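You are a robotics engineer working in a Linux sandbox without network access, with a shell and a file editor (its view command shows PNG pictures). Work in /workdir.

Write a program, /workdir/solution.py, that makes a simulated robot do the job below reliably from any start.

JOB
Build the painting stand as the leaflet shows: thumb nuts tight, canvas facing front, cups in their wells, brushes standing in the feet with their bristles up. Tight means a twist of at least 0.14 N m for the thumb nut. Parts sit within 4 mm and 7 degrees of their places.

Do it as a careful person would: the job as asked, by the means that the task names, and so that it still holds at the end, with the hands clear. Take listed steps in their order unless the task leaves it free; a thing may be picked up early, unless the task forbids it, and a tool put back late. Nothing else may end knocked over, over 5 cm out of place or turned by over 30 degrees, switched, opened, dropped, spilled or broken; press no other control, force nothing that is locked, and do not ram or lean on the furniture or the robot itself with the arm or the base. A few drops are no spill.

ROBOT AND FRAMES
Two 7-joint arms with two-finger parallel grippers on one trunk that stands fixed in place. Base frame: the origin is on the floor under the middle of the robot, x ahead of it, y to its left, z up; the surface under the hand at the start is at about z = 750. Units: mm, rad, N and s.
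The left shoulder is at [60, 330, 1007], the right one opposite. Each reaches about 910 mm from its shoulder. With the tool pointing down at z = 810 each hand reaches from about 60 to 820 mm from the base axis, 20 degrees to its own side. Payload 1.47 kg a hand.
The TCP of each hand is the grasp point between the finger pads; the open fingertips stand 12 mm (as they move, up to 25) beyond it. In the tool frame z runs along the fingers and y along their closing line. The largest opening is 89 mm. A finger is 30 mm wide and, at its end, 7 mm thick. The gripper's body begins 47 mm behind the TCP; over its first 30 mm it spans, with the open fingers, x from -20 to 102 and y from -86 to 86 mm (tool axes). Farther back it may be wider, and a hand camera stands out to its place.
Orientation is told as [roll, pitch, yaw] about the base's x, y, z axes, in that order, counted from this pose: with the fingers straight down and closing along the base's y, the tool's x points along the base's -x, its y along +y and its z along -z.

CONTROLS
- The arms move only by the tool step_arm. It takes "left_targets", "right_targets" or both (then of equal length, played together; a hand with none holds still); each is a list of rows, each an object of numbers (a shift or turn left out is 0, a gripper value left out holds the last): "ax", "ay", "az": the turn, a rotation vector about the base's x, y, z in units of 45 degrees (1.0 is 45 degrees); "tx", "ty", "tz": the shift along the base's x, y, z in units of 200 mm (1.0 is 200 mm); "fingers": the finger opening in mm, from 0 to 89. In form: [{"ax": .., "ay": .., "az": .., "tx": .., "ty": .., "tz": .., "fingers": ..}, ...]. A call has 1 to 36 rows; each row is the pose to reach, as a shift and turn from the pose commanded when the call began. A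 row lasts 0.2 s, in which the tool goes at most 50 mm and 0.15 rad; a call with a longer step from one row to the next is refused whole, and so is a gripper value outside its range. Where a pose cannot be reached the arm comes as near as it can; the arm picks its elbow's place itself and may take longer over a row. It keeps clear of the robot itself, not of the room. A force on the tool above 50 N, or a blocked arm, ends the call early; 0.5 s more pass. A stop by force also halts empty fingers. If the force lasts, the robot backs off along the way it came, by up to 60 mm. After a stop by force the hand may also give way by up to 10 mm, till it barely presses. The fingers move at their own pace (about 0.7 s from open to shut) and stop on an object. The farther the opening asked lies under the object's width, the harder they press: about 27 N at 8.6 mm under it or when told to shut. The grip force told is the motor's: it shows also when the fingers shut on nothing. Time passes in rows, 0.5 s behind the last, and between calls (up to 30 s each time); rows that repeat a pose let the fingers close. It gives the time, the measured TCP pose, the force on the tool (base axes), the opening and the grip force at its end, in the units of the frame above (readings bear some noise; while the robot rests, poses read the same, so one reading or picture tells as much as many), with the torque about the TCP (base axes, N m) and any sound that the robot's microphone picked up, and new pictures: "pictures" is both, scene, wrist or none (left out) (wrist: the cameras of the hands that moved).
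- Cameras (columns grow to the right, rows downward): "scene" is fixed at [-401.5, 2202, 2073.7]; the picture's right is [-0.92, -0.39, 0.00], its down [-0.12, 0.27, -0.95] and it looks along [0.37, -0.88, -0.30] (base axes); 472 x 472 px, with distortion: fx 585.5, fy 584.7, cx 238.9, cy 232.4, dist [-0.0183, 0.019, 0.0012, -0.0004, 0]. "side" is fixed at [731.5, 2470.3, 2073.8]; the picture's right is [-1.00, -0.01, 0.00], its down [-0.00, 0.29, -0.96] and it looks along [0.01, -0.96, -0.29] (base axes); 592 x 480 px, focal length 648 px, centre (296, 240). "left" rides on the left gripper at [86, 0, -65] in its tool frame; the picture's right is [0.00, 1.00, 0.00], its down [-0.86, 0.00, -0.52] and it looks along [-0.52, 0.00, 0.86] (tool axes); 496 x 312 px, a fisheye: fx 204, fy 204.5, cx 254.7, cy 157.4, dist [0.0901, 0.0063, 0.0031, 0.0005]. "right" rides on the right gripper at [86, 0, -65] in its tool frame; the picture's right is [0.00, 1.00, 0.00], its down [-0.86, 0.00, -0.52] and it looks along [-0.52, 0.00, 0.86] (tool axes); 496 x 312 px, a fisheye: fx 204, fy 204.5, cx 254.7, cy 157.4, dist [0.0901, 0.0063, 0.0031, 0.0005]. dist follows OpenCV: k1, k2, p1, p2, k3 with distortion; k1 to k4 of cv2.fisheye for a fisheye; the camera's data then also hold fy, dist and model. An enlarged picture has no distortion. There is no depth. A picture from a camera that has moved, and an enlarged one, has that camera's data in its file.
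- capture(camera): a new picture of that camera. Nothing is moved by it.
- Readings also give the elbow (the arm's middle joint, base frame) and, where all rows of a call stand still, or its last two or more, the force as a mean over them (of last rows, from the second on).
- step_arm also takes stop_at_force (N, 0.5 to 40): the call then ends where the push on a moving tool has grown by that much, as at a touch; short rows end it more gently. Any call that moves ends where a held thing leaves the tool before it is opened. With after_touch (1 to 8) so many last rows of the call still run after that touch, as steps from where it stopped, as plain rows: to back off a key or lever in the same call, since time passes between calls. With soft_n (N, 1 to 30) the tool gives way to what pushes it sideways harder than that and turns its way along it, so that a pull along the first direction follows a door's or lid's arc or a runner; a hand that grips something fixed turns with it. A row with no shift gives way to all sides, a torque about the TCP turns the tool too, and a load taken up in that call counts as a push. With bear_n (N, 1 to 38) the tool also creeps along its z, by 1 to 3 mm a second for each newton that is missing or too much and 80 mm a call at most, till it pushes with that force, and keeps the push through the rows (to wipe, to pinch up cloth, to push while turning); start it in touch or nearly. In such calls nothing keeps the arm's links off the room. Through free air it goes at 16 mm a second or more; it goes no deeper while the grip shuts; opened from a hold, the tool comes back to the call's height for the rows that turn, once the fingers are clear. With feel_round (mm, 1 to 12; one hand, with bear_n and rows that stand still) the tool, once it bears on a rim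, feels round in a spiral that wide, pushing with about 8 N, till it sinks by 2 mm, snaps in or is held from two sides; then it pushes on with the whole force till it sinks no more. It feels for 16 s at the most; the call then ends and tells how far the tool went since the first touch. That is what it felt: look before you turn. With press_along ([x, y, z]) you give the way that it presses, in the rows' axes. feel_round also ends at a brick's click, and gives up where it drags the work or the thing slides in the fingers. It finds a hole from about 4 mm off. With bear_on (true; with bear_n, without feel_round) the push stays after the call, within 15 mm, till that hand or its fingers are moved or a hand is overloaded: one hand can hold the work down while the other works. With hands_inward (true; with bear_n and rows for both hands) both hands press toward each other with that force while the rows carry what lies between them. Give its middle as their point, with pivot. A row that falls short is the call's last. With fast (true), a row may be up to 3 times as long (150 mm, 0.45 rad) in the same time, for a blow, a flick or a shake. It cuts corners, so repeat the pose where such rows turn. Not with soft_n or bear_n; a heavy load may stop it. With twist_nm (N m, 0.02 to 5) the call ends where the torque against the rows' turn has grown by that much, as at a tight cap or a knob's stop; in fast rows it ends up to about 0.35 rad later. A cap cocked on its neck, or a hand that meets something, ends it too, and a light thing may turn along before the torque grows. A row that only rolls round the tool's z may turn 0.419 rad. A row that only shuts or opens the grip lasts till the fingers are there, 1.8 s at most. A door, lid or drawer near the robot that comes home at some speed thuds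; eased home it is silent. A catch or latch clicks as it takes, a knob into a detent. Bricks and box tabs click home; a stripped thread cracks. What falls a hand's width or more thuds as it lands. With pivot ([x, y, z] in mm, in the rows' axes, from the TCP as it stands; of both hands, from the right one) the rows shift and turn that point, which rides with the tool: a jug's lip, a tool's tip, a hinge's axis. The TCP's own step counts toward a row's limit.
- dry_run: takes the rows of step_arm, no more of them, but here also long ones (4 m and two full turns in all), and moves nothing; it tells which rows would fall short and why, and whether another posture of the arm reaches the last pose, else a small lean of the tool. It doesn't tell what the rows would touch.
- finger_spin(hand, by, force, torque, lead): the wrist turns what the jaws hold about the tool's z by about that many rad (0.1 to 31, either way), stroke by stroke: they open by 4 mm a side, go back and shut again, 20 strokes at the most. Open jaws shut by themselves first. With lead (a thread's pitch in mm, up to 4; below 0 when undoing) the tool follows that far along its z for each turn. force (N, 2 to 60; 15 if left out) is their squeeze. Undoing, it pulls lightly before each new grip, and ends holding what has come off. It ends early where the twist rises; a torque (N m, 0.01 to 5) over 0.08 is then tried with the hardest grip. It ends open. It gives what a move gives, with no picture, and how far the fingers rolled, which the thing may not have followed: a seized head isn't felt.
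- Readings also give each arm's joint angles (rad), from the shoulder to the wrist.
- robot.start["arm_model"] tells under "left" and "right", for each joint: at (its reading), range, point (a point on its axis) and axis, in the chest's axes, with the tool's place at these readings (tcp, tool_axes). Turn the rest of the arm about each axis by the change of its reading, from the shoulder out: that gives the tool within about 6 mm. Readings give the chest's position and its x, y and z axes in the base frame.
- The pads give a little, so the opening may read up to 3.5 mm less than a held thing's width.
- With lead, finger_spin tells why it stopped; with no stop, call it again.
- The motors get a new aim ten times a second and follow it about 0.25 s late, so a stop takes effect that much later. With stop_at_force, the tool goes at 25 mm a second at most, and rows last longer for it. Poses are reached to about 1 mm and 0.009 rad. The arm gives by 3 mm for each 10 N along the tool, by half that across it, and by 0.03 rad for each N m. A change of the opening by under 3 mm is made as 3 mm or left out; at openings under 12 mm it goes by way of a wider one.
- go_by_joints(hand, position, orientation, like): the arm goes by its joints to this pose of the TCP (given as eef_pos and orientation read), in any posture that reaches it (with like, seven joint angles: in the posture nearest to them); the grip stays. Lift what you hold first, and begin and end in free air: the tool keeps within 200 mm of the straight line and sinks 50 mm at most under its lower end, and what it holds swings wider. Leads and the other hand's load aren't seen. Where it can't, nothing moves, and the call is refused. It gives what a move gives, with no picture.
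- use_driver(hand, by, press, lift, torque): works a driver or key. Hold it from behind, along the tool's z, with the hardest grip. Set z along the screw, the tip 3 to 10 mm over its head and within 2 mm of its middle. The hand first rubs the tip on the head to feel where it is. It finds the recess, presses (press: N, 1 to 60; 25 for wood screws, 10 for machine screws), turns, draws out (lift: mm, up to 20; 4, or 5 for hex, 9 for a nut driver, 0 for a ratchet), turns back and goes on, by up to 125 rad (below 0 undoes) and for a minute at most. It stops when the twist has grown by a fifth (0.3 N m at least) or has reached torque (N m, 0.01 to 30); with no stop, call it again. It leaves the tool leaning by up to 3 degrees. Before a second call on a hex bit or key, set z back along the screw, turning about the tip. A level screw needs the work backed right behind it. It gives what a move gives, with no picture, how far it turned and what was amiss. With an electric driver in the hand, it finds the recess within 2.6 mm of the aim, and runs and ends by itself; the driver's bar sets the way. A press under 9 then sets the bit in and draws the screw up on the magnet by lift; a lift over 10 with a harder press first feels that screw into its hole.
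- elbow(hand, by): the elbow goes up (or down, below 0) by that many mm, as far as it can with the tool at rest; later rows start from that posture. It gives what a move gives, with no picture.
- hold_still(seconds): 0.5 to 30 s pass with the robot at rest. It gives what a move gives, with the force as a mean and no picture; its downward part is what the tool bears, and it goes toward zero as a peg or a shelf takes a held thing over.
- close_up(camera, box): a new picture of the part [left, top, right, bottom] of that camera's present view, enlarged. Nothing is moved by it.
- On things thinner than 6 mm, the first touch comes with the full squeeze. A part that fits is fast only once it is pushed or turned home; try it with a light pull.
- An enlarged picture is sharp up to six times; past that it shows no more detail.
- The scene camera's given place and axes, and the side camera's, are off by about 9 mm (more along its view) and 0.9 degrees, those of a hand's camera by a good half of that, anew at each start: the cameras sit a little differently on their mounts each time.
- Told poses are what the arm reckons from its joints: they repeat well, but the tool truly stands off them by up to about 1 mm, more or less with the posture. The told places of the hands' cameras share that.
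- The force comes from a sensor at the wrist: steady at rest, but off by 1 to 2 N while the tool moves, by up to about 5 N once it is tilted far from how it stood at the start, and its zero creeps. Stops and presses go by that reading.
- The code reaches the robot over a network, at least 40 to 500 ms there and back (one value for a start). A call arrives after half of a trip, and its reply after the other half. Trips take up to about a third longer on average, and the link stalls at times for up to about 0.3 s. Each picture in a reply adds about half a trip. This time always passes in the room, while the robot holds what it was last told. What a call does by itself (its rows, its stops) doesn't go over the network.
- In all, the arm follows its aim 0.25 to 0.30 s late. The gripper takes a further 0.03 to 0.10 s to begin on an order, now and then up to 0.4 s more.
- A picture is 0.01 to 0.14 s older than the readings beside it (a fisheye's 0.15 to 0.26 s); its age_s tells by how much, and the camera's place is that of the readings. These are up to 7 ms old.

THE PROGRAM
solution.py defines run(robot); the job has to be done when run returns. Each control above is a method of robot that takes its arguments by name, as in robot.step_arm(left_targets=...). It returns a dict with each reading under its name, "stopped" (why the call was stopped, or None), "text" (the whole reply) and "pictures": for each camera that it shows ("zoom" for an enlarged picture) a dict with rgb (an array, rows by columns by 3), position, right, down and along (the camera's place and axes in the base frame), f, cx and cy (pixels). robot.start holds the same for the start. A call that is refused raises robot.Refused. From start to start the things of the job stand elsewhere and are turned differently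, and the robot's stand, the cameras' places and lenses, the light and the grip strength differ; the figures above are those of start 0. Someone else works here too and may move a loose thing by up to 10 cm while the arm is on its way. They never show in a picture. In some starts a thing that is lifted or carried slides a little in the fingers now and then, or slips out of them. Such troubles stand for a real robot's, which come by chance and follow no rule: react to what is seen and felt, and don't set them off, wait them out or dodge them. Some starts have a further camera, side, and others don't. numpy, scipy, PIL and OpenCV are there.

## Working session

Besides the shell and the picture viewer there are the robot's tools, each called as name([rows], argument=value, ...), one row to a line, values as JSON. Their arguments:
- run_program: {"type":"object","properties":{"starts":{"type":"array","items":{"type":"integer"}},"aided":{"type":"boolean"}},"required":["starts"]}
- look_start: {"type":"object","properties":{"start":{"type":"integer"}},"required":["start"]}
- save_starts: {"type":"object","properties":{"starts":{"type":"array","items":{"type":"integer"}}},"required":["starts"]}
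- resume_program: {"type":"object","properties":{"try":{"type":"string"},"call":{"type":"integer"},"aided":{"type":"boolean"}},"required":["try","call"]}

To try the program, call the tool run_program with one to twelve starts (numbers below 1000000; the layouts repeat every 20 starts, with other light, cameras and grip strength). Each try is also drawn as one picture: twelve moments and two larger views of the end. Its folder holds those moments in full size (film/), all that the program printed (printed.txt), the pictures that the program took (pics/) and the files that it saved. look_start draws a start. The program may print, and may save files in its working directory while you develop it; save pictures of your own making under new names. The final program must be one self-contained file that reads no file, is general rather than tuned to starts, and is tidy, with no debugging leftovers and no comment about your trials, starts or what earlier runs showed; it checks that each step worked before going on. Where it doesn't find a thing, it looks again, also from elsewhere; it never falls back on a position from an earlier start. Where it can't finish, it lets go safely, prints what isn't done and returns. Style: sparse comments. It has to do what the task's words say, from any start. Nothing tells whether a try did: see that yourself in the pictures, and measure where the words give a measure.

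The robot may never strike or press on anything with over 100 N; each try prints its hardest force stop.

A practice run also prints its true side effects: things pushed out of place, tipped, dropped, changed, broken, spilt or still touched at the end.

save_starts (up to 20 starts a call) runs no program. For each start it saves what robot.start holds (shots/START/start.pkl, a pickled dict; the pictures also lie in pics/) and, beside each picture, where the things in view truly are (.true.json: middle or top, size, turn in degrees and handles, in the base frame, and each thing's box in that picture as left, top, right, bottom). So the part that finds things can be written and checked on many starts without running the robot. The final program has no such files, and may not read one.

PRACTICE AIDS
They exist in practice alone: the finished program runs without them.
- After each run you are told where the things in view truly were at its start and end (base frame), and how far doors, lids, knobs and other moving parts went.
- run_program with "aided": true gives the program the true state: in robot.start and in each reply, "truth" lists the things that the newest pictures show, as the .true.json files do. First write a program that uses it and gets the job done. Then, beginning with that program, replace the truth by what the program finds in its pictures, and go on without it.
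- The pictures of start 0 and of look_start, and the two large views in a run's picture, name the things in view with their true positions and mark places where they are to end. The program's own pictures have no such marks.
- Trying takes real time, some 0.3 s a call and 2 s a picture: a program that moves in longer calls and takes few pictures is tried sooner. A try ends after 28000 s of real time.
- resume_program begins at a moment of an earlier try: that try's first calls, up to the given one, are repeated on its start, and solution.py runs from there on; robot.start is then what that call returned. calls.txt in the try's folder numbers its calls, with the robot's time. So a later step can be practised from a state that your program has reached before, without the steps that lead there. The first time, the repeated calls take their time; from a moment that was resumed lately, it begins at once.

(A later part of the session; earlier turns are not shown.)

```bash
cd /workdir && cat src/40_kin.py src/45_arm.py
```

```text
# ---------------------------------------------------------------- arms

TOOL_DOWN = np.diag([-1.0, 1.0, -1.0])
CAMERA = pose((86.4, 0, -64.5), turn(-31.1 * DEG * Y) @ np.c_[Y, -X, Z])
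OPEN = 89.0


def tip_of(width):
    """How far the fingertips stand beyond the TCP; they swing on links of 55 mm."""
    return 12 + np.sqrt(55 ** 2 - (width / 2 - 9) ** 2) - 42


def finger_boxes(width):
    tip, w = tip_of(width), width / 2
    spans = [((-15.5, 15.5), (w, w + 7.5), (tip - 10, tip)), ((-15.5, 15.5), (w, w + 14), (tip - 39, tip - 9)),
             ((-15.5, 15.5), (min(w + 1, 30), w + 22), (tip - 68, tip - 39)), ((-9, 9), (w + 10, w + 43), (tip - 100, tip - 54))]
    return Boxes.spans(*[(x, (side * y[0], side * y[1]), z) for x, y, z in spans for side in (-1, 1)])


PALM = (Boxes.spans(((-27, 27), (-52, 52), (-90, -46)), ((-37, 37), (-50, 56), (-175, -90)),
                    ((-57, -30), (-17, 17), (-118, -81)))
        + Boxes([(0, 0, -15)], [(13, 13, 13)]).at(CAMERA) + Boxes([(58, 0, -106)], [(34, 6, 6)], [turn(-32 * DEG * Y)]))


def hand_boxes(width):
    return finger_boxes(width) + PALM


def blind_boxes(width):
    """What the hand hides from its own camera."""
    return finger_boxes(width).grown(0.5) + PALM[[0]]


def placed(boxes, poses):
    """The boxes at each of many poses."""
    R = poses[:, :3, :3]
    return Boxes(boxes.centre @ R.transpose(0, 2, 1) + poses[:, None, :3, 3], np.tile(boxes.half, (len(poses), 1)),
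                 (R[:, None] @ boxes.axes).reshape(-1, 3, 3))


def gaps_at(boxes, poses, obstacles, limit=30.0):
    """Per pose and box, the distance to the obstacles."""
    return np.concatenate([placed(boxes, poses[i:i + 100]).gaps(obstacles, limit) for i in range(0, len(poses), 100)]
                          + [np.zeros(0)]).reshape(len(poses), len(boxes))


class Chain:
    """Kinematics of one arm, for many postures at once."""

    RADII = np.array([65, 65, 65, 65, 72, 66, 58, 56, 56, 58, 62, 68, 56, 44, 42, 42.0])
    EASY = np.array([0.7, -0.3, -0.3, 2.0, 0.0, 1.3, 0.0])

    def __init__(self, model, chest):
        self.at = np.array(model['at'])
        self.low, self.high = np.array(model['range']).T
        self.low[5], self.high[5], self.high[3] = max(self.low[5], -1.3), min(self.high[5], 2.6), min(self.high[3], 2.95)
        self.point = apply(chest, model['point'])
        self.axis = unit(model['axis']) @ chest[:3, :3].T
        self.home = chest @ pose(model['tcp'], np.array(model['tool_axes']).T)
        self.skew = cross(np.eye(3)[None], self.axis[:, None])

    def forward(self, q):
        d = (np.atleast_2d(q) - self.at)[..., None, None]
        turns = np.eye(3) + np.sin(d) * self.skew + (1 - np.cos(d)) * (self.skew @ self.skew)
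        R, t = np.tile(np.eye(3), (len(d), 1, 1)), np.zeros((len(d), 3))
        points, axes = np.empty((2, len(d), 7, 3))
        for j in range(7):
            points[:, j], axes[:, j] = R @ self.point[j] + t, R @ self.axis[j]
            R = R @ turns[:, j]
            t = points[:, j] - R @ self.point[j]
        T = np.tile(np.eye(4), (len(d), 1, 1))
        T[:, :3, :3], T[:, :3, 3] = R @ self.home[:3, :3], R @ self.home[:3, 3] + t
        return T, points, axes

    def spheres(self, q):
        """Tool poses, and the centres of spheres that cover the links."""
        T, p, a = self.forward(q)
        shoulder, upper, elbow, wrist = p[:, 0], p[:, 2], p[:, 3], p[:, 4]
        fore = wrist + a[:, 4] * ((elbow - wrist) * a[:, 4]).sum(1, keepdims=True)
        back = [T[:, :3, 3] - d * T[:, :3, 2] for d in (255, 220, 190)]
        return T, np.stack([shoulder + s * (upper - shoulder) for s in (0, 0.3, 0.6, 0.9)] + [elbow]
                           + [fore + s * (wrist - fore) for s in np.linspace(0, 1, 7)] + [(wrist + back[0]) / 2] + back, 1)

    def jacobian(self, q):
        T, p, a = self.forward(q)
        return T, np.concatenate([cross(a, T[:, None, :3, 3] - p) / 300, a], 2).transpose(0, 2, 1)

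    def solve(self, goals, q, steps=30, ease=0.0):
        """Postures for the goals, from q on by least motion; ease also relaxes them."""
        q = np.array(q, float)
        for step in range(steps + 1):
            T, J = self.jacobian(q)
            error = np.c_[(goals[:, :3, 3] - T[:, :3, 3]) / 300,
                          Rotation.from_matrix(goals[:, :3, :3] @ T[:, :3, :3].transpose(0, 2, 1)).as_rotvec()]
            if step == steps or (not ease and norm(error).max() < 1e-3):
                break
            drift = np.zeros_like(q)
            if ease and step < steps - 4:
                drift = np.clip(-ease * (self.strain(q + 1e-4, False) - self.strain(q, False)) / 1e-4, -0.2, 0.2)
            rest = error - (J @ drift[..., None])[..., 0]
            change = drift + (J.transpose(0, 2, 1) @ np.linalg.solve(
                J @ J.transpose(0, 2, 1) + 2e-3 * np.eye(6), rest[..., None]))[..., 0]
            q = np.clip(q + change / np.maximum(np.abs(change).max(1, keepdims=True) / 0.5, 1), self.low, self.high)
        return q, norm(error) < 4e-3

    def strain(self, q, total=True):
        room = np.minimum(q - self.low, self.high - q)
        each = 3 * np.exp(-room / 0.18) + (q - self.EASY) ** 2 * (0.06, 0.1, 0.1, 0.03, 0.04, 0.05, 0)
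        return each.sum(-1) if total else each

    def postures(self, goals, near):
        """Several postures for each goal, with their costs."""
        seeds = [near] + [np.r_[arm, wrist, roll] for arm in ((0.7, -0.3, -0.3, 2.0), (0.0, 0.6, -0.9, 1.6))
                          for wrist in ((0, 1.3), (1.3, 1.0), (-1.3, 1.0), (0, -0.5)) for roll in (-1.7, 1.7)]
        q, ok = self.solve(np.repeat(goals, len(seeds), 0), np.tile(seeds, (len(goals), 1)), 32, 0.6)
        agility = np.linalg.svd(self.jacobian(q)[1], compute_uv=False)[:, -1]
        cost = np.where(ok, self.strain(q) + np.maximum(0.3 / (agility + 0.01) - 1.2, 0), np.inf)
        return q.reshape(len(goals), -1, 7), cost.reshape(len(goals), -1)

    def follow(self, poses, q):
        """The postures that rows through these poses would lead to from each q, and whether they do."""
        path, good = [], np.ones(len(q), bool)
        for T in poses:
            q, ok = self.solve(np.broadcast_to(T, (len(q), 4, 4)), q, 8)
            good &= ok & (np.minimum(q - self.low, self.high - q).min(1) > 0.1)
            path.append(q)
        return np.stack(path, 1), good


def between(A, B, step=30.0, swing=0.13):
    """Poses from A (left out) to B."""
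    twist = twist_between(A, B)
    count = int(max(np.ceil(norm(twist[:3]) / step), np.ceil(norm(twist[3:]) / swing), 1))
    return [nudged(A, twist * (k + 1) / count) for k in range(count)]


def raised(T, by):
    return pose(by * Z) @ T


class Trouble(Exception):
    """A step did not work out; the message says how."""


class NoWay(Trouble):
    pass


class Arm:
    """One arm: its last readings, the pose that it was last told, and what it holds."""

    def __init__(self, rig, name, start):
        self.rig, self.name = rig, name
        self.side = 1 if name == 'left' else -1
        self.chain = Chain(start['arm_model'][name], pose(start['chest position'], np.array(start['chest axes']).T))
        self.eye, self.lens = Eye(), start['pictures'][name]
        self.load = self.hold = self.station = None
        self.read(start)
        self.aim = self.T.copy()

    def read(self, reply):
        def get(key):
            return np.array(reply[f'{self.name}_{key}'], float)
        self.T = pose(get('eef_pos'), Rotation.from_euler('xyz', get('orientation')).as_matrix() @ TOOL_DOWN)
        self.q, self.width = get('joint angles'), float(get('width'))
        self.force, self.torque = get('wrist_force'), get('ft_torque')
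        if self.load:
            self.load.T = self.T @ self.hold

    @property
    def other(self):
        return self.rig.arms[1 - self.rig.arms.index(self)]

    @property
    def boxes(self):
        return hand_boxes(self.width) + (self.load.kind.solid.at(self.hold) if self.load else Boxes())

    def ask(self, control, **arguments):
        robot = self.rig.robot
        try:
            return getattr(robot, control)(**arguments)
        except robot.Refused as refusal:
            raise Trouble(f'{control} was refused: {refusal}') from None

    def call(self, control, **arguments):
        reply = self.ask(control, **arguments)
        for arm in self.rig.arms:
            arm.read(reply)
        self.station = None
        return reply

    def rows(self, poses, fingers=None, **options):
        """Plays the poses; gives why that was stopped, or None."""
        for first in range(0, len(poses), 36):
            rows = []
            for T in poses[first:first + 36]:
                twist = twist_between(self.aim, T)
                rows.append(dict(zip(('tx', 'ty', 'tz', 'ax', 'ay', 'az'),
                                     np.r_[twist[:3] / 200, twist[3:] / (45 * DEG)].tolist())))
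                if fingers is not None:
                    rows[-1]['fingers'] = float(np.clip(fingers, 0, OPEN))
            reply = self.call('step_arm', **{f'{self.name}_targets': rows}, **options)
            drifts = reply['stopped'] or 'bear_n' in options or 'soft_n' in options
            self.aim = self.T.copy() if drifts else T.copy()
            if reply['stopped']:
                return reply['stopped']
        return None

    def move(self, T, step=30.0, **options):
        return self.rows(between(self.aim, T, step), **options)

    def shift(self, T, **options):
        """A fine move to T that also makes up for part of the arm's present miss."""
        return self.move(nudged(T, 0.5 * twist_between(self.T, self.aim)), **options)

    def grip(self, opening):
        self.rows([self.aim], fingers=opening)

    def rest(self, seconds=0.5):
        self.call('hold_still', seconds=seconds)

    def swing(self, q):
        T = self.chain.forward(q)[0][0]
        angles = Rotation.from_matrix(T[:3, :3] @ TOOL_DOWN).as_euler('xyz')
        reply = self.call('go_by_joints', hand=self.name, position=T[:3, 3].tolist(), orientation=angles.tolist(),
                          like=q.tolist())
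        self.aim = self.T.copy() if reply['stopped'] else T
        return reply['stopped']

    def view(self, picture):
        if self.station is None:
            self.station = Station(self.eye, camera_pose(picture), blind_boxes(self.width).at(self.T))
        return View(picture, self.station)

    def whole_view(self):
        return self.view(self.ask('capture', camera=self.name)['pictures'][self.name])

    def zoom(self, middle, half):
        size = np.array(self.lens['rgb'].shape[1::-1])
        half = np.clip(half, size[0] / 12, size[1] / 2)
        middle = np.clip(middle, half, size - half)
        box = np.r_[middle - half, middle + half].round().astype(int).tolist()
        return self.view(self.ask('close_up', camera=self.name, box=box)['pictures']['zoom'])

    def close_ups(self, *groups):
        """A close-up of each group of points that is in view."""
        whole, views = View(self.lens, Station(self.eye, self.T @ CAMERA, Boxes())), []
        for points in groups:
            uv = whole.project(points)
            uv = uv[whole.inside(uv, -20)]
            if len(uv):
                views.append(self.zoom((uv.min(0) + uv.max(0)) / 2, np.ptp(uv, axis=0).max() / 2 + 4))
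        return views
```

```bash
cd /workdir && cat src/50_plan.py
```

```text
# ---------------------------------------------------------------- planning

LIFT, HOVER = 40.0, 20.0


class Part:
    """A part where it was last seen. It is sure if no other way of lying suits the pictures."""

    def __init__(self, kind, T):
        self.kind, self.T, self.lift = kind, T, LIFT
        self.built = self.flat = self.sure = self.inspected = False

    def found_at(self, body):
        self.T, self.flat = body.T, body.flat
        self.sure = body.score > SURE and body.lead > 0.05 * body.count

    @property
    def boxes(self):
        return self.kind.solid.at(self.T)

    @property
    def place(self):
        return self.T[:3, 3]


class Room:
    """All that one arm has to keep clear of. The other arm counts at the given postures."""

    def __init__(self, arm, without=(), postures=None):
        self.arm, other = arm, arm.other
        self.things = Boxes.join([arm.rig.fixed, arm.rig.props]
                                 + [p.boxes for p in arm.rig.parts if p not in without and p is not arm.load])
        self.boxes, self.balls, self.radii = self.things, np.zeros((0, 3)), np.zeros(0)
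        postures = [other.q] if postures is None else postures
        if len(postures):
            poses, balls = other.chain.spheres(np.array(postures))
            self.boxes += placed(other.boxes, poses)
            self.balls, self.radii = balls.reshape(-1, 3), np.tile(Chain.RADII, len(poses))

    def links(self, q):
        """How far the links stay from it all, per posture."""
        balls = self.arm.chain.spheres(q)[1][:, 4:]
        radii = Chain.RADII[4:]
        gap = (self.boxes.distance(balls.reshape(-1, 3)).min(1).reshape(len(balls), -1) - radii).min(1)
        mutual = norm(balls[:, :, None] - self.balls) - radii[:, None] - self.radii
        return np.minimum(gap, mutual.min((1, 2), initial=99) - 10)

    def gaps(self, q, body):
        """How far the links, and the boxes that ride on the tool, stay from it all and from the arm itself."""
        poses, balls = self.arm.chain.spheres(q)
        local = (balls[:, :11] - poses[:, None, :3, 3]) @ poses[:, :3, :3]
        own = body.distance(local.reshape(-1, 3)).min(1).reshape(len(q), -1) - Chain.RADII[:11] + 10
        gap = np.minimum(np.minimum(self.links(q) - 5, own.min(1)), gaps_at(body, poses, self.boxes).min(1))
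        if len(self.balls):
            local = (self.balls - poses[:, None, :3, 3]) @ poses[:, :3, :3]
            theirs = body.distance(local.reshape(-1, 3)).min(1).reshape(len(q), -1) - self.radii - 8
            gap = np.minimum(gap, theirs.min(1))
        return gap


def route(arm, goal, room):
    """Postures that lead to the goal by straight moves of the joints, or None."""
    chain, body = arm.chain, arm.boxes
    ends = np.array([arm.q, goal])
    ends_at = chain.forward(ends)[0]
    end_gaps = room.gaps(ends, body)
    reach = norm(body.corners()).max()
    low = np.minimum(ends_at[:, :2, 3].min(0) - 30, arm.rig.middle[:2] - (150, 450))
    high = np.maximum(ends_at[:, :2, 3].max(0) + 30, arm.rig.middle[:2] + (150, 450))

    def clear(q):
        poses = chain.forward(q)[0]
        off = norm(poses[:, None, :3, 3] - ends_at[:, :3, 3])
        need = np.minimum((np.minimum(end_gaps - 1, 0.7 * end_gaps) + 0.15 * off).min(1), 20)
        over_table = ((poses[:, :2, 3] > low) & (poses[:, :2, 3] < high)).all(1)
        return (room.gaps(q, body) > need) & (over_table | (arm.load is None))

    def passable(a, b):
        poses, balls = chain.spheres(np.linspace(a, b, 7))
        length = max(norm(np.diff(balls, axis=0)).sum(0).max(), norm(np.diff(poses[:, :3, 3], axis=0)).sum()
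                     + reach * sum(norm(twist_between(A, B)[3:]) for A, B in zip(poses, poses[1:])))
        q = np.linspace(a, b, int(length / 14) + 3)[1:-1]
        return all(clear(part).all() for part in (q[2::5], q) if len(part))

    nodes, known = ends, {}
    random = np.random.default_rng(0)
    for scatter in (0, 0.15, 0.35, 0.7, None):
        cost = np.abs((nodes[:, None] - nodes) * (1, 1, 1, 1, 0.7, 0.7, 0.5)).max(2) + 0.25 * norm(nodes[:, None] - nodes) + 0.6
        for _ in range(60):
            for (i, j), good in known.items():
                if not good:
                    cost[i, j] = cost[j, i] = 0
            before = dijkstra(cost, indices=1, return_predecessors=True)[1]
            if before[0] < 0:
                break
            path = [0]
            while path[-1] != 1:
                path.append(before[path[-1]])
            for edge in zip(path, path[1:]):
                if edge not in known:
                    known[edge] = passable(*nodes[list(edge)])
                if not known[edge]:
                    break
            else:
                return nodes[path[1:]]
        if scatter is None:
            return None
        q = np.repeat(np.linspace(arm.q, goal, 5), 8, 0)
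        q = np.clip(q + scatter * random.normal(size=q.shape), chain.low + 0.15, chain.high - 0.15)
        poses = chain.forward(q)[0]
        poses[:, :3, 3] += np.tile([(0, 0, 40), (0, 0, 90), (0, 0, 160), (-30, 0, 240), (-70, 0, 40), (-90, 0, 140),
                                    (-30, 110 * arm.side, 60), (-60, 200 * arm.side, 150)], (5, 1))
        q = np.clip(chain.solve(poses, q, 8)[0], chain.low + 0.1, chain.high - 0.1)
        nodes = np.r_[nodes, q[clear(q)]]


def travel(arm, goal):
    path = route(arm, goal, Room(arm))
    if path is None:
        raise NoWay(f'the {arm.name} arm finds no free way')
    for q in path:
        pieces = int(np.abs((q - arm.q) * (1, 1, 1, 1, 0.7, 0.7, 0.35)).max() / 1.0) + 1
        for stop in np.linspace(arm.q, q, pieces + 1)[1:]:
            if arm.swing(stop):
                raise Trouble(f'the {arm.name} arm was stopped on its way')


def reachable(arm, poses, room, near):
    """For each pose the postures that keep the links clear, with their costs."""
    q, cost = arm.chain.postures(poses, near)
    found = np.isfinite(cost)
    if found.any():
        gap = room.links(q[found])
        cost[found] += np.where(gap > 12, np.maximum(40 - gap, 0) / 30, np.inf)
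    return q, cost


def strides(q, near):
    return np.abs(q - near) @ (0.25, 0.25, 0.2, 0.2, 0.15, 0.15, 0.06)


def sphere_of_eyes(elevations, distances, step=22.5):
    return np.array([d * np.array([np.cos(e) * np.cos(a), np.cos(e) * np.sin(a), np.sin(e)])
                     for d in distances for e in np.array(elevations) * DEG for a in np.arange(0, 360, step) * DEG])


def vantages(arm, spot, eyes, costs, room, sights=None):
    """Postures, best first, that put the camera at one of the eyes and show the spot."""
    order = np.argsort(costs)[:70]
    poses, total = [], []
    for k in order[np.isfinite(costs[order])]:
        along = unit(spot - eyes[k])
        right = unit(cross(Z, along))
        for roll in (0, 35, -35, 80, -80, 180):
            for dip in (0, -22):
                camera = np.c_[right, cross(along, right), along] @ turn(roll * DEG * Z) @ turn(dip * DEG * X)
                poses.append(pose(eyes[k], camera) @ inv(CAMERA))
                total.append(costs[k] + 0.002 * abs(roll) + 0.005 * abs(dip))
    if not poses:
        return
    poses, total = np.array(poses), np.array(total)
    total += 0.6 * angle(poses[:, :3, 2], -Z) ** 2
    body = hand_boxes(OPEN)
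    found = []
    for batch in np.array_split(np.argsort(total), len(total) // 40 + 1):
        batch = batch[gaps_at(body, poses[batch], room.boxes).min(1) > 18]
        if sights is not None:
            batch = [k for k in batch if blind_boxes(OPEN).at(poses[k]).hides(sights, apply(poses[k], CAMERA[:3, 3])).mean() < 0.3]
        if len(batch):
            q, cost = reachable(arm, poses[batch], room, arm.q)
            cost += strides(q, arm.q)
            best = cost.argmin(1)
            q, cost = q[np.arange(len(q)), best], 0.5 * cost.min(1) + total[batch]
            found += [(c, p) for c, p, gap in zip(cost, q, room.gaps(q, body)) if np.isfinite(c) and gap > 12]
        if len(found) >= 16:
            yield from (p for _, p in sorted(found, key=lambda f: f[0]))
            found = []
    yield from (p for _, p in sorted(found, key=lambda f: f[0]))


def in_sight(part, spots, radius, eyes, blind):
    """Per eye, how much of the part's edges near the spots is in view."""
    amounts = []
    for eye in eyes:
        P, _, out, weight, kind = part.kind.seen_from(apply(inv(part.T), eye), 600)
        P = apply(part.T, P + 0.3 * out)
        near = norm(P[:, None] - spots).min(1) < radius
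        amounts.append((weight * np.where(kind == 1, 0.3, 1))[near][~blind.hides(P[near], eye)].sum())
    return np.array(amounts)


def grid_on(faces, axis, spacing, most):
    """Points in the middle plane of a pinch."""
    points = []
    for centre, half in zip(faces.centre, faces.half):
        counts = [1 if k == axis else int(min(2 * h / spacing, most)) // 2 * 2 + 1 for k, h in enumerate(half)]
        points += [centre + half * p for p in itertools.product(*[(2 * np.arange(n) + 1) / n - 1 for n in counts])]
    return np.array(points)


@functools.cache
def grasps_of(kind):
    """Tool poses in the part's frame, with widths, middles of the touch, and costs."""
    found = []
    for axis, faces in kind.pinches:
        across, u, v = np.roll(np.eye(3), -axis, 0)
        width = 2 * faces.half[0, axis]
        patch, sites = grid_on(faces, axis, 1.5, 70), grid_on(faces, axis, 10, 24)
        patch = patch[::len(patch) // 1200 * 2 + 1]
        if len(sites) > 45:
            sites = grid_on(faces, axis, 18, 8)
        for t in np.arange(0, 360, 7.5 if len(sites) < 10 else 15) * DEG:
            along = np.cos(t) * u + np.sin(t) * v
            tips = (sites[:, None] + np.array([-6, -3, 0, 3, 6, 10, 14])[:, None] * along).reshape(-1, 3)
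            depth, aside = (tips @ along)[:, None] - patch @ along, (tips @ cross(across, along))[:, None] - patch @ cross(across, along)
            touch = (depth > 0) & (depth < 30) & (np.abs(aside) < 15)
            count = touch.sum(1) + 1e-9
            middle = touch @ patch / count[:, None]
            lever = np.sqrt(np.maximum(touch @ norm(patch) ** 2 / count - norm(middle) ** 2, 0.01))
            bite, lopsided = (touch * depth).sum(1) / count, np.abs((touch * aside).sum(1)) / count
            cost = 4 / lever + 3 / (bite + 0.01) + (lopsided / 11) ** 2
            good = (count > 2) & (bite > 1.3)
            for k in np.nonzero(good & (cost < cost[good].min(initial=9) + 2))[0]:
                found += [(pose(tips[k] - tip_of(width) * along, np.c_[cross(s * across, along), s * across, along]),
                           width, middle[k], cost[k] + 0.5 * kind.weight * norm(middle[k]) / lever[k]) for s in (1, -1)]
    poses, widths, middles, costs = (np.array(c) for c in zip(*found))
    free = gaps_at(PALM, poses, kind.solid, 8).min(1) > 5
    return poses[free], widths[free], middles[free], costs[free]


def opening_for(width):
    return width + 10


def hand_costs(poses, widths, boxes):
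    """What it costs to have the open hand this close to the boxes; endless where it would touch."""
    costs = np.zeros(len(poses))
    for width in np.unique(widths):
        which = np.nonzero(widths == width)[0]
        body = hand_boxes(opening_for(width))
        for some, least, fine in ((slice(0, 2), 1.2, 4.0), (slice(2, 4), 1.5, 5.0), (slice(4, None), 4.0, 14.0)):
            which = which[np.isfinite(costs[which])]
            gap = gaps_at(body[some], poses[which], boxes, fine).min(1, initial=fine)
            costs[which] += np.where(gap > least, ((fine - gap) / (fine - least)) ** 2, np.inf)
    return costs


class Plan:
    """How one arm takes a part and brings it to a goal that it nears from above by the stroke."""

    def __init__(self, arm, part, start, grasp, width, goal, stroke):
        self.arm, self.part, self.start, self.grasp = arm, part, start, grasp
        self.width, self.goal, self.stroke = width, goal, stroke
        self.pick = self.pick_way = self.put = self.put_way = None

    def can_pick(self, room):
        at = self.start @ self.grasp
        self.pick_way = self.way_out(room, self.start, self.part.lift)
        if self.pick_way is not None:
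            self.pick = posture_for(room, [pose(self.pick_way) @ at, at, raised(at, self.part.lift)], self.arm.q)
        return self.pick is not None

    def can_put(self, room, near):
        at = self.goal @ self.grasp
        self.put, self.put_way = None, self.way_out(room, self.goal, self.stroke + HOVER)
        if self.put_way is not None:
            hover = pose(self.goal[:3, :3] @ self.part.kind.aside) @ raised(at, self.stroke + HOVER)
            self.put = posture_for(room, [hover, raised(at, self.stroke), at, pose(self.put_way) @ at], near)
        return self.put is not None

    def way_out(self, room, T, rise):
        """A shift that takes the open hand clear of the part at T, if the hand can also rise with it from there."""
        at = T @ self.grasp
        sweep = np.array([at] + between(at, raised(at, rise), 15))
        if not np.isfinite(hand_costs(sweep, np.full(len(sweep), self.width), room.things)).all():
            return None
        back = -at[:3, 2]
        shifts = [45 * unit(w) for w in (back, back + Z, Z, back * (1, 1, 0) + 0.3 * Z, back * (1, 1, 0) + 1e-3 * Z)]
        poses = np.array([pose(s * shift) @ at for shift in shifts for s in (0.2, 0.45, 0.7, 1)])
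        gaps = gaps_at(hand_boxes(opening_for(self.width)), poses, room.things + self.part.kind.solid.at(T), 10)
        gaps = gaps.min(1).reshape(len(shifts), -1)
        good = np.nonzero((gaps.min(1) > 1.0) & (gaps[:, -1] > 5))[0]
        return shifts[good[np.argmax(gaps[good, -1] - 0.3 * good)]] if len(good) else None


def best_plan(rig, part, goal, stroke=0.0):
    """The best plan to bring the part to the goal, which is a seat if it has a stroke; or None."""
    kind = part.kind
    grasps, widths, middles, base = grasps_of(kind)
    turns = np.array(kind.turns)
    rooms = [Room(arm, [part], []) for arm in rig.arms]
    things = rooms[0].things
    ends = [part.T @ turns, goal @ turns]
    costs = []
    for frames in ends:
        tilt = np.arccos(np.clip(-frames[:, 2, :3] @ grasps[:, :3, 2].T, -1, 1))
        roll = np.abs(frames[:, 2, :3] @ grasps[:, :3, 1].T)
        costs.append(np.where((tilt < 91 * DEG) & (roll < 0.75), 0.7 * tilt ** 2 + 4 * roll ** 2, np.inf))
    if stroke:
        costs[1] += kind.fancy(turns[:, None] @ grasps, middles @ turns[:, :3, :3].transpose(0, 2, 1))
    tilt_bound = base + costs[0].min(0) + costs[1].min(0)
    for frames, cost, lifts in zip(ends, costs, ((0,), np.linspace(0, stroke, int(stroke / 45) + 2))):
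        for lift in lifts:
            hopeful = base + costs[0].min(0) + costs[1].min(0) < min(tilt_bound.min() + 12, 99)
            i, g = np.nonzero(np.isfinite(cost) & hopeful)
            near = things[things.distance(frames[:, :3, 3]).min(0) < 330]
            cost[i, g] += hand_costs(raised(frames[i] @ grasps[g], lift), widths[g], near) * (0.3 if lift else 1)
            cost[:, ~hopeful] = np.inf
    bound = base + costs[0].min(0) + costs[1].min(0)
    options = []
    for arm, room in zip(rig.arms, rooms):
        totals = []
        for frames, cost in zip(ends, costs):
            i, g = np.nonzero(np.isfinite(cost + bound))
            total = np.full(cost.shape, np.inf)
            if len(i):
                order = np.argsort(cost[i, g] + bound[g])
                i, g = i[order], g[order]
                poses = frames[i] @ grasps[g]
                keys = np.c_[poses[:, :3, 1:3].reshape(-1, 6) / 0.3, poses[:, :3, 3] / 90].round()
                _, first, group = np.unique(keys, axis=0, return_index=True, return_inverse=True)
                ease = np.full(len(first), np.inf)
                tried = np.argsort(first)[:110]
                ease[tried] = reachable(arm, poses[first[tried]], room, arm.q)[1].min(1)
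                total[i, g] = cost[i, g] + 0.6 * ease[group.ravel()]
            totals.append(total)
        for _ in range(3):
            i, j = totals[0].argmin(0), totals[1].argmin(0)
            total = base + totals[0].min(0) + totals[1].min(0)
            options += [(total[g], room, g, i[g], j[g]) for g in np.argsort(total)[:60] if np.isfinite(total[g])]
            totals[1][j, np.arange(len(j))] = np.inf
    for cost, room, g, i, j in sorted(options, key=lambda o: o[0])[:120]:
        plan = Plan(room.arm, part, ends[0][i] @ inv(turns[j]), turns[j] @ grasps[g], widths[g], goal, stroke)
        if plan.can_pick(room) and plan.can_put(room, plan.pick):
            plan.cost = cost
            dev.log('plan', kind.name, room.arm.name, 'cost %.2f base %.2f' % (cost, base[g]), 'touch', (middles[g] @ turns[j][:3, :3].T).round(), 'w', widths[g], 'pick z', (plan.start @ plan.grasp)[:3, 2], 'put z', (plan.goal @ plan.grasp)[:3, 2], 'x', (plan.goal @ plan.grasp)[:3, 0])
            return plan
    return None


def posture_for(room, poses, near):
    """The best posture at the first pose from which rows can follow all the others."""
    arm = room.arm
    q, cost = reachable(arm, poses[0][None], room, near)
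    q, cost = q[np.isfinite(cost)], cost[np.isfinite(cost)]
    if not len(q):
        return None
    path, good = arm.chain.follow([T for A, B in zip(poses, poses[1:]) for T in between(A, B)], q)
    good &= room.links(path.reshape(-1, 7)).reshape(len(q), -1).min(1) > 8
    cost = cost + strides(q, near) + 0.5 * arm.chain.strain(path).max(1)
    return q[np.where(good, cost, np.inf).argmin()] if good.any() else None
```

```bash
cd /workdir && cat src/60_look.py src/70_act.py
```

```text
# ---------------------------------------------------------------- looking

class Rig:
    """The robot and what it knows of the room."""

    def __init__(self, robot):
        self.robot = robot
        self.arms = [Arm(self, name, robot.start) for name in HANDS]
        self.parts, self.beam, self.props = [], None, Boxes()
        self.fixed = self.hiding = self.middle = None

    def furnish(self, clutter=0.0):
        """Sets out the board, the jig and the leaflet's easel around the beam, and unknown things up to that height."""
        self.middle = self.beam.place.copy()
        easel = Boxes.spans(((0, 60), (-235, 335), (0, 320))).at(pose((158, 0, -BOARD), turn(27 * DEG * Y)))
        around = Boxes.spans(((-127, 127), (-416, 426), (-30, 0)), ((-31, 31), (-47, 47), (-5, 12)),
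                             ((-25, 25), (-127, 127), (-5, 12)), ((160, 380), (-235, 335), (-30, 0)),
                             ((230, 380), (-235, 335), (-30, 110)), ((-2000, 2000), (-2000, 2000), (-500, clutter - BOARD)))
        trunk = Boxes.spans(((-80, 60), (-70, 70), (700, 1560)), *[((-10, 130), (y - 70, y + 70), (700, 1000)) for y in (-330, 330)])
        level = pose(self.middle, turn(turn_of(self.beam.T)[2] * Z))
        self.fixed = (around + easel).at(level) + trunk
        self.hiding = Boxes.spans(*[span for s in (-1, 1) for span in (((s * 25, s * 30), (-45, 45), (-5, 11)),
                                                                       ((-24, 24), (s * 121, s * 126), (-5, 11)))],
                                  ((-126, 126), (-415, 425), (-30, -1.5))).at(level)

    def ground(self, spot):
        """The height of the board or the table there."""
        x, y = apply(inv(self.beam.T), np.r_[spot[:2], self.middle[2]])[:2]
        return self.middle[2] - (0 if abs(x) < 127 and -416 < y < 426 else BOARD)

    def blind(self, *parts):
        """What can hide these parts."""
        return Boxes.join([self.hiding] + [p.kind.opaque.at(p.T) for p in self.parts if p not in parts])


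TABLE, BOARD, CLUTTER, LEVEL = 750.0, 12.0, 112.0, 1e-5


def open_up(arm):
    """Opens the empty hand as far as there is room, which clears its camera's view."""
    boxes = Room(arm).boxes
    for opening in (OPEN, 60.0, 40.0):
        if opening > arm.width + 8 and hand_boxes(opening).at(arm.T).gap(boxes) > 5:
            arm.grip(opening)


def park(arm):
    spot = np.array([300, 400 * arm.side, arm.rig.middle[2] + 330])
    if norm(arm.T[:3, 3] - spot) < 30:
        return
    poses = np.array([pose(spot, turn(t * DEG * Z) @ TOOL_DOWN) for t in (0, 60, -60, 120, -120)])
    q, cost = reachable(arm, poses, Room(arm), arm.q)
    travel(arm, q.reshape(-1, 7)[(cost + 2 * strides(q, arm.q)).argmin()])
    open_up(arm)


def visit(arm, postures):
    """Goes to the first of the postures that a way leads to; tells whether there was one."""
    for q in itertools.islice(postures, 3):
        try:
            travel(arm, q)
            return True
        except NoWay:
            pass
    return False


def camera_axes(azimuth, elevation, roll=0, dip=0):
    """Of a camera that looks from that side and height (degrees), rolled and dipped."""
    a, e = azimuth * DEG, elevation * DEG
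    along = -np.array([np.cos(e) * np.cos(a), np.cos(e) * np.sin(a), np.sin(e)])
    right = unit(cross(Z, along))
    return np.c_[right, cross(along, right), along] @ turn(roll * DEG * Z) @ turn(dip * DEG * X), along


def look_from(arm, cameras):
    """Puts the camera at one of these poses, by choice an early one; tells whether it could."""
    room = Room(arm)
    q, cost = reachable(arm, np.array(cameras) @ inv(CAMERA), room, arm.q)
    q, cost = q.reshape(-1, 7), (cost + strides(q, arm.q) + np.arange(len(q))[:, None]).ravel()
    cost[room.gaps(q, arm.boxes) < 30] = np.inf
    return visit(arm, (q[k] for k in np.argsort(cost) if np.isfinite(cost[k])))


def find_beam(rig):
    """Finds the base beam; gives the arm that saw it best."""
    for spot in (None, (330, 200), (450, 130), (250, 300)):
        found = []
        for arm in rig.arms:
            if spot:
                arm.move(raised(arm.aim, max(TABLE + 380 - arm.aim[2, 3], 0)))
                arm.move(pose((spot[0], spot[1] * arm.side, TABLE + 380), TOOL_DOWN))
            view = arm.whole_view()
            for _, T in Chart([view], TABLE + BOARD + 14, (250, -400), (850, 400)).suggest(KIT['beam'], Z, lambda _: TABLE + BOARD, 4):
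                T = T @ spin(np.pi * Z) if T[0, 0] < 0 else T
                beam, *ledges = [settled(KIT[name], T @ F, [view], Boxes(), 9, None, (12, 12, 2, 0.01, 0.01, 0.1)) for name, F in
                                 (('beam', np.eye(4)), ('ledge', pose(7 * Z)), ('ledge', pose(7 * Z, turn(np.pi * Z))))]
                if beam.score > max(0.7, *(ledge.score for ledge in ledges)):
                    found.append((beam.worth, pose(beam.T[:3, 3], turn(turn_of(beam.T)[2] * Z)), arm))
        dev.log('beam', [(round(float(w)), T[:3, 3].round().tolist(), a.name) for w, T, a in found])
        if found:
            _, T, arm = max(found, key=lambda f: f[0])
            rig.beam = Part(KIT['beam'], T)
            rig.beam.built = True
            rig.parts.append(rig.beam)
            rig.furnish(CLUTTER)
            return arm
    raise Trouble('the base beam is not in sight')


def calibrate(arm):
    """Finds how the camera sits on its mount and how it tints, from views of the beam from many sides."""
    rig = arm.rig
    beam, views = rig.beam, []
    halves = [Boxes.spans(((-24, 24), y, (0, BEAM_TOP))).corners() for y in ((-120, 0), (0, 120))]
    park(arm.other)
    for azimuth, *others in ((180, 85, 0, -20), (180, 35, 0, 0), (110, 40, 0, 0), (90, 88, 0, -20), (180, 70, 180, 0)):
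        axes, along = camera_axes(arm.side * azimuth, *others)
        if look_from(arm, [pose(apply(beam.T, BEAM_TOP * Z) - far * along, axes) for far in (210, 250, 290)]):
            views += arm.close_ups(*[apply(beam.T, half) for half in halves])
            body = Body(beam.kind, beam.T, (8, 8, 1, LEVEL, LEVEL, 0.02))
            fit([body], views, rig.blind(beam), 12 if len(views) < 7 else 5, mounts=True)
            beam.T = body.T
            dev.log('calibrate', arm.name, twist_between(np.eye(4), arm.eye.mount) * dev.K, beam.place, body.score)
    top = apply(beam.T, [(x, y, BEAM_TOP) for x in (-17, -12, 12, 17) for y in range(-80, 81, 10)])
    rgb = np.concatenate([view.sample(uv[view.inside(uv)][None])[0] for view in views
                          for uv in [view.project(top)] if view.inside(uv).any()] + [np.zeros((0, 3))])
    if (rgb[:, 0] < 240).sum() > 20:
        arm.eye.tint = np.median(chroma(rgb[rgb[:, 0] < 240], PAINTS['beech']), 1)
    body = Body(beam.kind, raised(beam.T, TABLE + BOARD - beam.place[2]), (8, 8, 0.5, LEVEL, LEVEL, 0.02))
    traces = fit([body], views, rig.blind(beam), 1.5, (0.4, 0.001), True)
    dev.draw('calibrate', traces, views)
    dev.log('calibrated', arm.name, twist_between(np.eye(4), arm.eye.mount) * dev.K, body.T[:3, 3], turn_of(body.T) * 1e3, body.score, arm.eye.tint)
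    if len(views) < 6 or body.score < 0.6:
        raise Trouble(f'the {arm.name} camera could not be lined up on the base beam')
    beam.T = body.T


def overlook(arm, spot):
    """Views of the table around the spot from straight above; none if the arm can't get there."""
    above = np.r_[spot[:2], arm.rig.middle[2]]
    cameras = [pose(above + shift, camera_axes(180 + yaw * arm.side, 89, 0, -18)[0])
               for shift in ((-20, 0, 430), (-60, 0, 400), (-120, 40 * arm.side, 380)) for yaw in (0, 25)]
    if not look_from(arm, cameras):
        return []
    return [arm.zoom(np.array([arm.lens['cx'] + column, row]), 60) for column in (-112, 0, 112) for row in (60, 172)]


def around(spot, radius):
    return spot + radius * np.r_[np.eye(3), -np.eye(3)]


def nearest_first(rig, spot):
    return sorted(rig.arms, key=lambda arm: norm(arm.chain.point[0] - spot))


def search(rig, kinds, spots):
    """Looks from above at one spot after another till parts of all these kinds are found; gives the kinds still missing."""
    kinds, sights = list(kinds), []
    for group in spots:
        for spot in group:
            for arm in nearest_first(rig, spot):
                park(arm.other)
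                sights.append(overlook(arm, spot))
                if sights[-1]:
                    break
        dev.keep('survey', (rig, sights))
        for body in recognise(kinds, sights, rig):
            part = Part(body.shape, body.T)
            part.found_at(body)
            rig.parts.append(part)
            kinds.remove(part.kind)
            dev.log('found', part.kind.name, part.place, body.T[2, :3], body.score, body.lead / body.count, part.flat, part.sure)
            if body.flat and apply(body.T, part.kind.solid.corners())[:, 2].min() > rig.middle[2] + part.kind.perch - 3:
                rig.props += part.kind.props_at(part.T)
        if not kinds:
            break
    return kinds


def whole_table(rig):
    return [[rig.middle + (x, y, 0) for x, y in group] for group in (
        ((0, 130), (0, 390), (0, -130), (0, -390)), ((170, -220), (170, -430)), ((170, 430), (-110, 250), (-110, -250)))]


def close_looks(rig, part, count=2):
    """Close-ups of a part from sides that show its outline and its holes."""
    spot, views, ways = part.place.copy(), [], []
    eyes = spot + sphere_of_eyes((35, 55, 80), (150 + 0.6 * norm(part.kind.high),))
    rims = apply(part.T, part.kind.table[part.kind.table[:, 13] > 0, :3])
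    cost = np.zeros(len(eyes))
    for spots, radius in ((spot[None], 999), (rims, 1.5)) if len(rims) else ((spot[None], 999),):
        seen = in_sight(part, spots, radius, eyes, rig.blind(part))
        cost -= np.log((seen + 1) / (seen.max() + 1))
    for arm in nearest_first(rig, spot):
        if len(ways) < count:
            park(arm.other)
        while len(ways) < count:
            sameness = sum(4 * np.maximum(unit(eyes - spot) @ way - 0.6, 0) for way in ways)
            if not visit(arm, vantages(arm, spot, eyes, cost + sameness, Room(arm), part.boxes.corners())):
                break
            views += arm.close_ups(np.r_[part.boxes.corners(), around(spot, 35)])
            ways.append(unit(apply(arm.T, CAMERA[:3, 3]) - spot))
    return views


def inspect(rig, part):
    """Takes a close look at how a loose part lies; tells whether it is there."""
    views, blind = close_looks(rig, part), rig.blind(part)
    body = best_pose(part.kind, part.T, views, blind, (0.8, 0.003), True)
    body = grounded(body, views, blind, (0.8, 0.003), rig.ground)
    dev.draw('inspect', body.traces, views)
    dev.log('inspect', part.kind.name, twist_between(part.T, body.T) * dev.K, body.score, body.lead / (body.count + 1), body.flat)
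    if body.score > LIKELY:
        part.found_at(body)
        part.sure = part.inspected = True
    return body.score > LIKELY


# ---------------------------------------------------------------- handling

class Lost(Trouble):
    """A part is not where it was thought to be."""

    def __init__(self, part, how):
        super().__init__(f'the {part.kind.name} {how}')
        self.part = part


def check_grip(plan):
    arm = plan.arm
    if arm.width < plan.width - 4.5:
        arm.load = None
        raise Lost(plan.part, 'is not between the fingers')


def take(plan):
    """Looks at the part once more from just before it, grips it and lifts it."""
    arm, part, rig = plan.arm, plan.part, plan.arm.rig
    park(arm.other)
    travel(arm, plan.pick)
    open_up(arm)
    touch = apply(plan.start @ plan.grasp, tip_of(plan.width) * Z)
    views = arm.close_ups(np.r_[part.boxes.corners(), around(touch, 30)], around(touch, 22))
    sigma = (3, 3, 0.2, 0.001, 0.001, 0.03) if part.flat else (3, 3, 2, 0.03, 0.03, 0.03)
    body = settled(part.kind, plan.start, views, rig.blind(part), 5, None, sigma)
    dev.draw('take', body.traces, views)
    dev.log('take', part.kind.name, twist_between(plan.start, body.T) * dev.K, body.score)
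    if body.score < (0.35 if part.inspected else 0.6):
        part.sure = False
        raise Lost(part, 'is not where it was') if part.inspected or body.score < 0.3 else Trouble(f'the {part.kind.name} lies askew')
    part.T = plan.start = body.T
    at = part.T @ plan.grasp
    if hand_boxes(opening_for(plan.width)).at(at).gap(Room(arm, [part]).things) < -0.7:
        raise Trouble(f'there is no room to grip the {part.kind.name} there')
    arm.rows([pose(plan.pick_way) @ at] * 2, fingers=opening_for(plan.width))
    arm.move(pose(0.4 * plan.pick_way) @ at, 12)
    stopped = arm.move(at, stop_at_force=7)
    dev.log('down', stopped and stopped[:20], twist_between(at, arm.T) * dev.K, arm.force)
    part.sure = part.inspected = False
    if norm(arm.T[:3, 3] - at[:3, 3]) > 2.5:
        arm.move(pose(plan.pick_way) @ at)
        raise Trouble(f'the fingers met something on their way to the {part.kind.name}')
    arm.grip(max(plan.width - 9, 0))
    dev.log('gripped', arm.width, arm.force, arm.torque)
    if not plan.width - 4.5 < arm.width < plan.width + 2.5:
        arm.grip(max(arm.width, plan.width) + 10)
        arm.move(pose(plan.pick_way) @ at)
        raise Trouble(f'the fingers did not close on the {part.kind.name} as they should')
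    arm.load, arm.hold = part, inv(arm.T) @ part.T
    arm.hold[1, 3] = inv(plan.grasp)[1, 3]
    stopped = arm.move(raised(arm.aim, part.lift), 15)
    part.lift, part.flat = LIFT, False
    dev.log('lifted', stopped, arm.width, arm.force, arm.torque)
    check_grip(plan)


def watch(arm, hosts, spots, postures):
    """Brings the other hand's camera to where it shows the spots best; tells whether it could."""
    rig, other = arm.rig, arm.other
    spot = spots.mean(0)
    eyes = spot + sphere_of_eyes((15, 30, 48), np.array([160, 230]) + 0.3 * norm(spots - spot).max())
    room = Room(other, postures=postures)
    eyes = eyes[room.boxes.distance(eyes).min(1) > 35]
    hand = hand_boxes(arm.width).at(arm.T)
    cost = norm(eyes - spot) / 150 + 0.001 * norm(eyes - other.chain.point[0])
    for group in ([arm.load], hosts):
        seen = sum(in_sight(p, spots, 30, eyes, rig.blind(p) + hand) for p in group)
        cost -= 1.5 * np.log((seen + 1) / (seen.max() + 1))
    own = unit(spot - apply(arm.T, CAMERA[:3, 3]))
    ways = unit(spot - eyes)
    cost += 2 * (ways @ own) ** 2 + 1.5 * (unit(ways[:, :2]) @ own[:2]) ** 2
    return visit(other, vantages(other, spot, eyes, cost, room, spots))


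def both_views(arm, groups, watched):
    views = arm.close_ups(*groups)
    if arm.station:
        arm.station.firm = True
    if watched:
        views += arm.other.close_ups(*groups)
        if arm.other.station:
            arm.other.station.firm = False
            arm.other.station.blind = blind_boxes(arm.other.width).at(arm.other.T) + hand_boxes(arm.width).at(arm.T)
    return views


def fit_with(hosts, body, views, blind, reach):
    """Fits a body together with the built parts that it goes with; gives their bodies."""
    bodies = [Body(p.kind, p.T, (1.5, 1.5, 1.5) + ((LEVEL, LEVEL) if p.kind.name == 'beam' else (0.001, 0.001)) + (0.003,))
              for p in hosts]
    body.traces = fit([body] + bodies, views, blind, reach, (1.5, 0.003))
    return bodies


def shift_stand(rig, hosts, bodies, spot):
    """Takes the hosts to be where they were seen, and the rest of the stand along with them."""
    seen = [(host, body) for host, body in zip(hosts, bodies) if body.score > 0.45]
    if seen:
        shift = np.mean([apply(body.T @ inv(host.T), spot) - spot for host, body in seen], 0)
        for part in rig.parts:
            if part.built:
                part.T = next((body.T for host, body in seen if host is part), pose(shift) @ part.T)


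def measure(arm, hosts, spots, watched, reach):
    """Finds how the held part sits in the fingers and where its hosts stand; tells whether it saw the part."""
    rig, part = arm.rig, arm.load
    groups = [around(spot, 22) for spot in spots] + [np.r_[part.boxes.corners(), around(spots.mean(0), 60)]]
    views, blind = both_views(arm, groups, watched), rig.blind(part, *hosts)

    def held_at(hold):
        return Body(part.kind, arm.T @ hold, (2, 0.4, 2, 0.005, 0.03, 0.005), arm.T[:3, :3])

    held = held_at(arm.hold)
    bodies = fit_with(hosts, held, views, blind, reach)
    if held.score < 0.7:
        pads = pose((tip_of(arm.width) - 10) * Z)
        slides = [pads @ pose((x, 0, z), turn(t * Y)) @ inv(pads) for x, z, t in itertools.product((0, -7, 7), (0, -7, 7), (0,))]
        slides += [pads @ spin(t * Y) @ inv(pads) for t in (-0.3, -0.18, -0.07, 0.07, 0.18, 0.3)]
        rivals = [held_at(slide @ arm.hold) for slide in slides]
        for rival in rivals:
            fit([rival], views, rig.blind(part), 6)
        rival = held_at(inv(arm.T) @ max(rivals, key=lambda b: b.worth).T)
        others = fit_with(hosts, rival, views, blind, 3)
        dev.log('slid?', held.score, rival.score)
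        if rival.score > held.score + 0.05:
            held, bodies = rival, others
    dev.draw('measure', held.traces, views, len(groups))
    dev.log('measure', *[f'{p.kind.name} {(twist_between(p.T, b.T) * dev.K).round(1)} {b.score:.2f}' for p, b in zip([part] + hosts, [held] + bodies)], (views[-1].station.sway * dev.K).round(1) if watched else '')
    shift_stand(rig, hosts, bodies, spots.mean(0))
    if held.score > 0.4:
        part.T, arm.hold = held.T, inv(arm.T) @ held.T
    return held.score > 0.4


def lower(arm, depth, force):
    """Lowers the tool by that much, or till it is stopped; tells whether it was."""
    arm.rest()
    return bool(arm.move(raised(arm.aim, -depth), 10, stop_at_force=force))


def wiggle(arm, radius, force=4):
    """Leans lightly on the held part while it circles."""
    rows = [pose(radius * min((k + 2) / 10, 1) * np.array([np.cos(1.1 * k), np.sin(1.1 * k), 0])) @ arm.aim for k in range(14)]
    arm.rows(rows + [arm.aim] * 2, bear_n=force, press_along=[0, 0, -1])


def let_go(plan):
    arm = plan.arm
    if arm.width < opening_for(plan.width) - 3:
        arm.grip(opening_for(plan.width))
    arm.load = None
    arm.move(pose(plan.put_way) @ arm.aim, 12)
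    open_up(arm)


def free_spots(rig, part, T):
    """Poses like T at which the part would rest on a clear piece of the board, the handiest first."""
    others = Boxes.join([rig.props] + [p.boxes for p in rig.parts if p is not part])
    flat = laid_flat(part.kind, T, rig.middle[2])
    poses = np.array([pose(np.r_[rig.middle[:2] + (x, y) - flat[:2, 3], 0]) @ flat
                      for x in range(-100, 101, 20) for y in range(-380, 381, 20)])
    corners = placed(part.kind.solid, poses).corners().reshape(len(poses), -1, 3)[..., :2] - rig.middle[:2]
    gaps = gaps_at(part.kind.solid, poses, others, 60).min(1)
    cost = norm(poses[:, :2, 3] - (450, 0)) / 6 - gaps
    cost[(gaps < 14) | (np.abs(corners) > (118, 405)).any((1, 2))] = np.inf
    while np.isfinite(cost).any():
        best = poses[cost.argmin()]
        cost[norm(poses[:, :2, 3] - best[:2, 3]) < 50] = np.inf
        yield best


def set_down(plan):
    """Puts the held part on the board at the plan's goal."""
    arm, part, rig = plan.arm, plan.part, plan.arm.rig
    travel(arm, plan.put)
    check_grip(plan)
    measure(arm, [], part.place[None], False, 5)
    arm.move(raised(plan.goal, 6) @ inv(arm.hold))
    lower(arm, 10, 3)
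    let_go(plan)
    views = arm.close_ups(np.r_[part.boxes.corners(), around(part.place, 30)])
    body = settled(part.kind, laid_flat(part.kind, part.T, rig.middle[2]), views, rig.blind(part), 5, None, FLAT)
    dev.draw('set_down', body.traces, views)
    dev.log('set down', twist_between(plan.goal, body.T) * dev.K, body.score)
    part.T, part.flat, part.sure = body.T, True, body.score > 0.6


def put_aside(plan):
    """Takes the held part away from the stand and lays it on the board as it lay before."""
    arm, part, rig = plan.arm, plan.part, plan.arm.rig
    if norm(part.place[:2] - plan.goal[:2, 3]) < 30:
        arm.move(raised(arm.aim, max(plan.goal[2, 3] + plan.stroke + HOVER - part.place[2], 0)), 8)
    park(arm.other)
    room = Room(arm, [part], [])
    for yaw in (0, 90, -90, 180):
        for goal in itertools.islice(free_spots(rig, part, spin(yaw * DEG * Z) @ plan.start), 8):
            aside = Plan(arm, part, plan.start, inv(arm.hold), plan.width, goal, 0.0)
            if aside.can_put(room, arm.q):
                return set_down(aside)
    raise Trouble(f'there is no place to put the {part.kind.name} down')


@functools.cache
def turns_needed(kind):
    """Per axis that can be up while the part stands, how many turns about the fingers' line bring it upright."""
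    axes, size = np.r_[np.eye(3), -np.eye(3)], kind.high - kind.low
    lines = np.array([S[:3, axis] for S in kind.turns for axis, _ in kind.pinches])
    steps = {k: 0 for k in range(6) if any(S[2, :3] @ axes[k] > 0.99 for S in kind.turns)}
    for step in (1, 2):
        for a, b in itertools.product(list(steps), range(6)):
            if axes[a] @ axes[b] == 0 and np.abs(lines @ cross(axes[a], axes[b])).max() > 0.99:
                steps.setdefault(b, step)
    return [(step, axes[k]) for k, step in steps.items() if np.delete(size, k % 3).min() > 0.1 * size[k % 3]]


def detour(rig, part, goal, stroke):
    """A plan to set the part down where and how it can be taken anew for its seat, or None."""
    lying = part.T
    for _, up in turns_needed(part.kind):
        if up @ lying[2, :3] < -0.5:
            continue
        top = lying[:3, :3] @ up
        T = spin(unit(cross(top, Z)) * angle(top, Z)) @ lying
        way = part.kind.way(T)
        spots = [free_spots(rig, part, spin((yaw * DEG - np.arctan2(way[1], way[0])) * Z) @ T)
                 for yaw in ((0,) if part.kind.round and abs(up[2]) else (90, 0, 270, 180, 45, 135))]
        for stop in itertools.islice(filter(lambda s: s is not None, itertools.chain(*itertools.zip_longest(*spots))), 12):
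            part.T = stop
            onward = best_plan(rig, part, goal, stroke)
            part.T = lying
            plan = onward and best_plan(rig, part, stop)
            if plan:
                return plan
    return None
```

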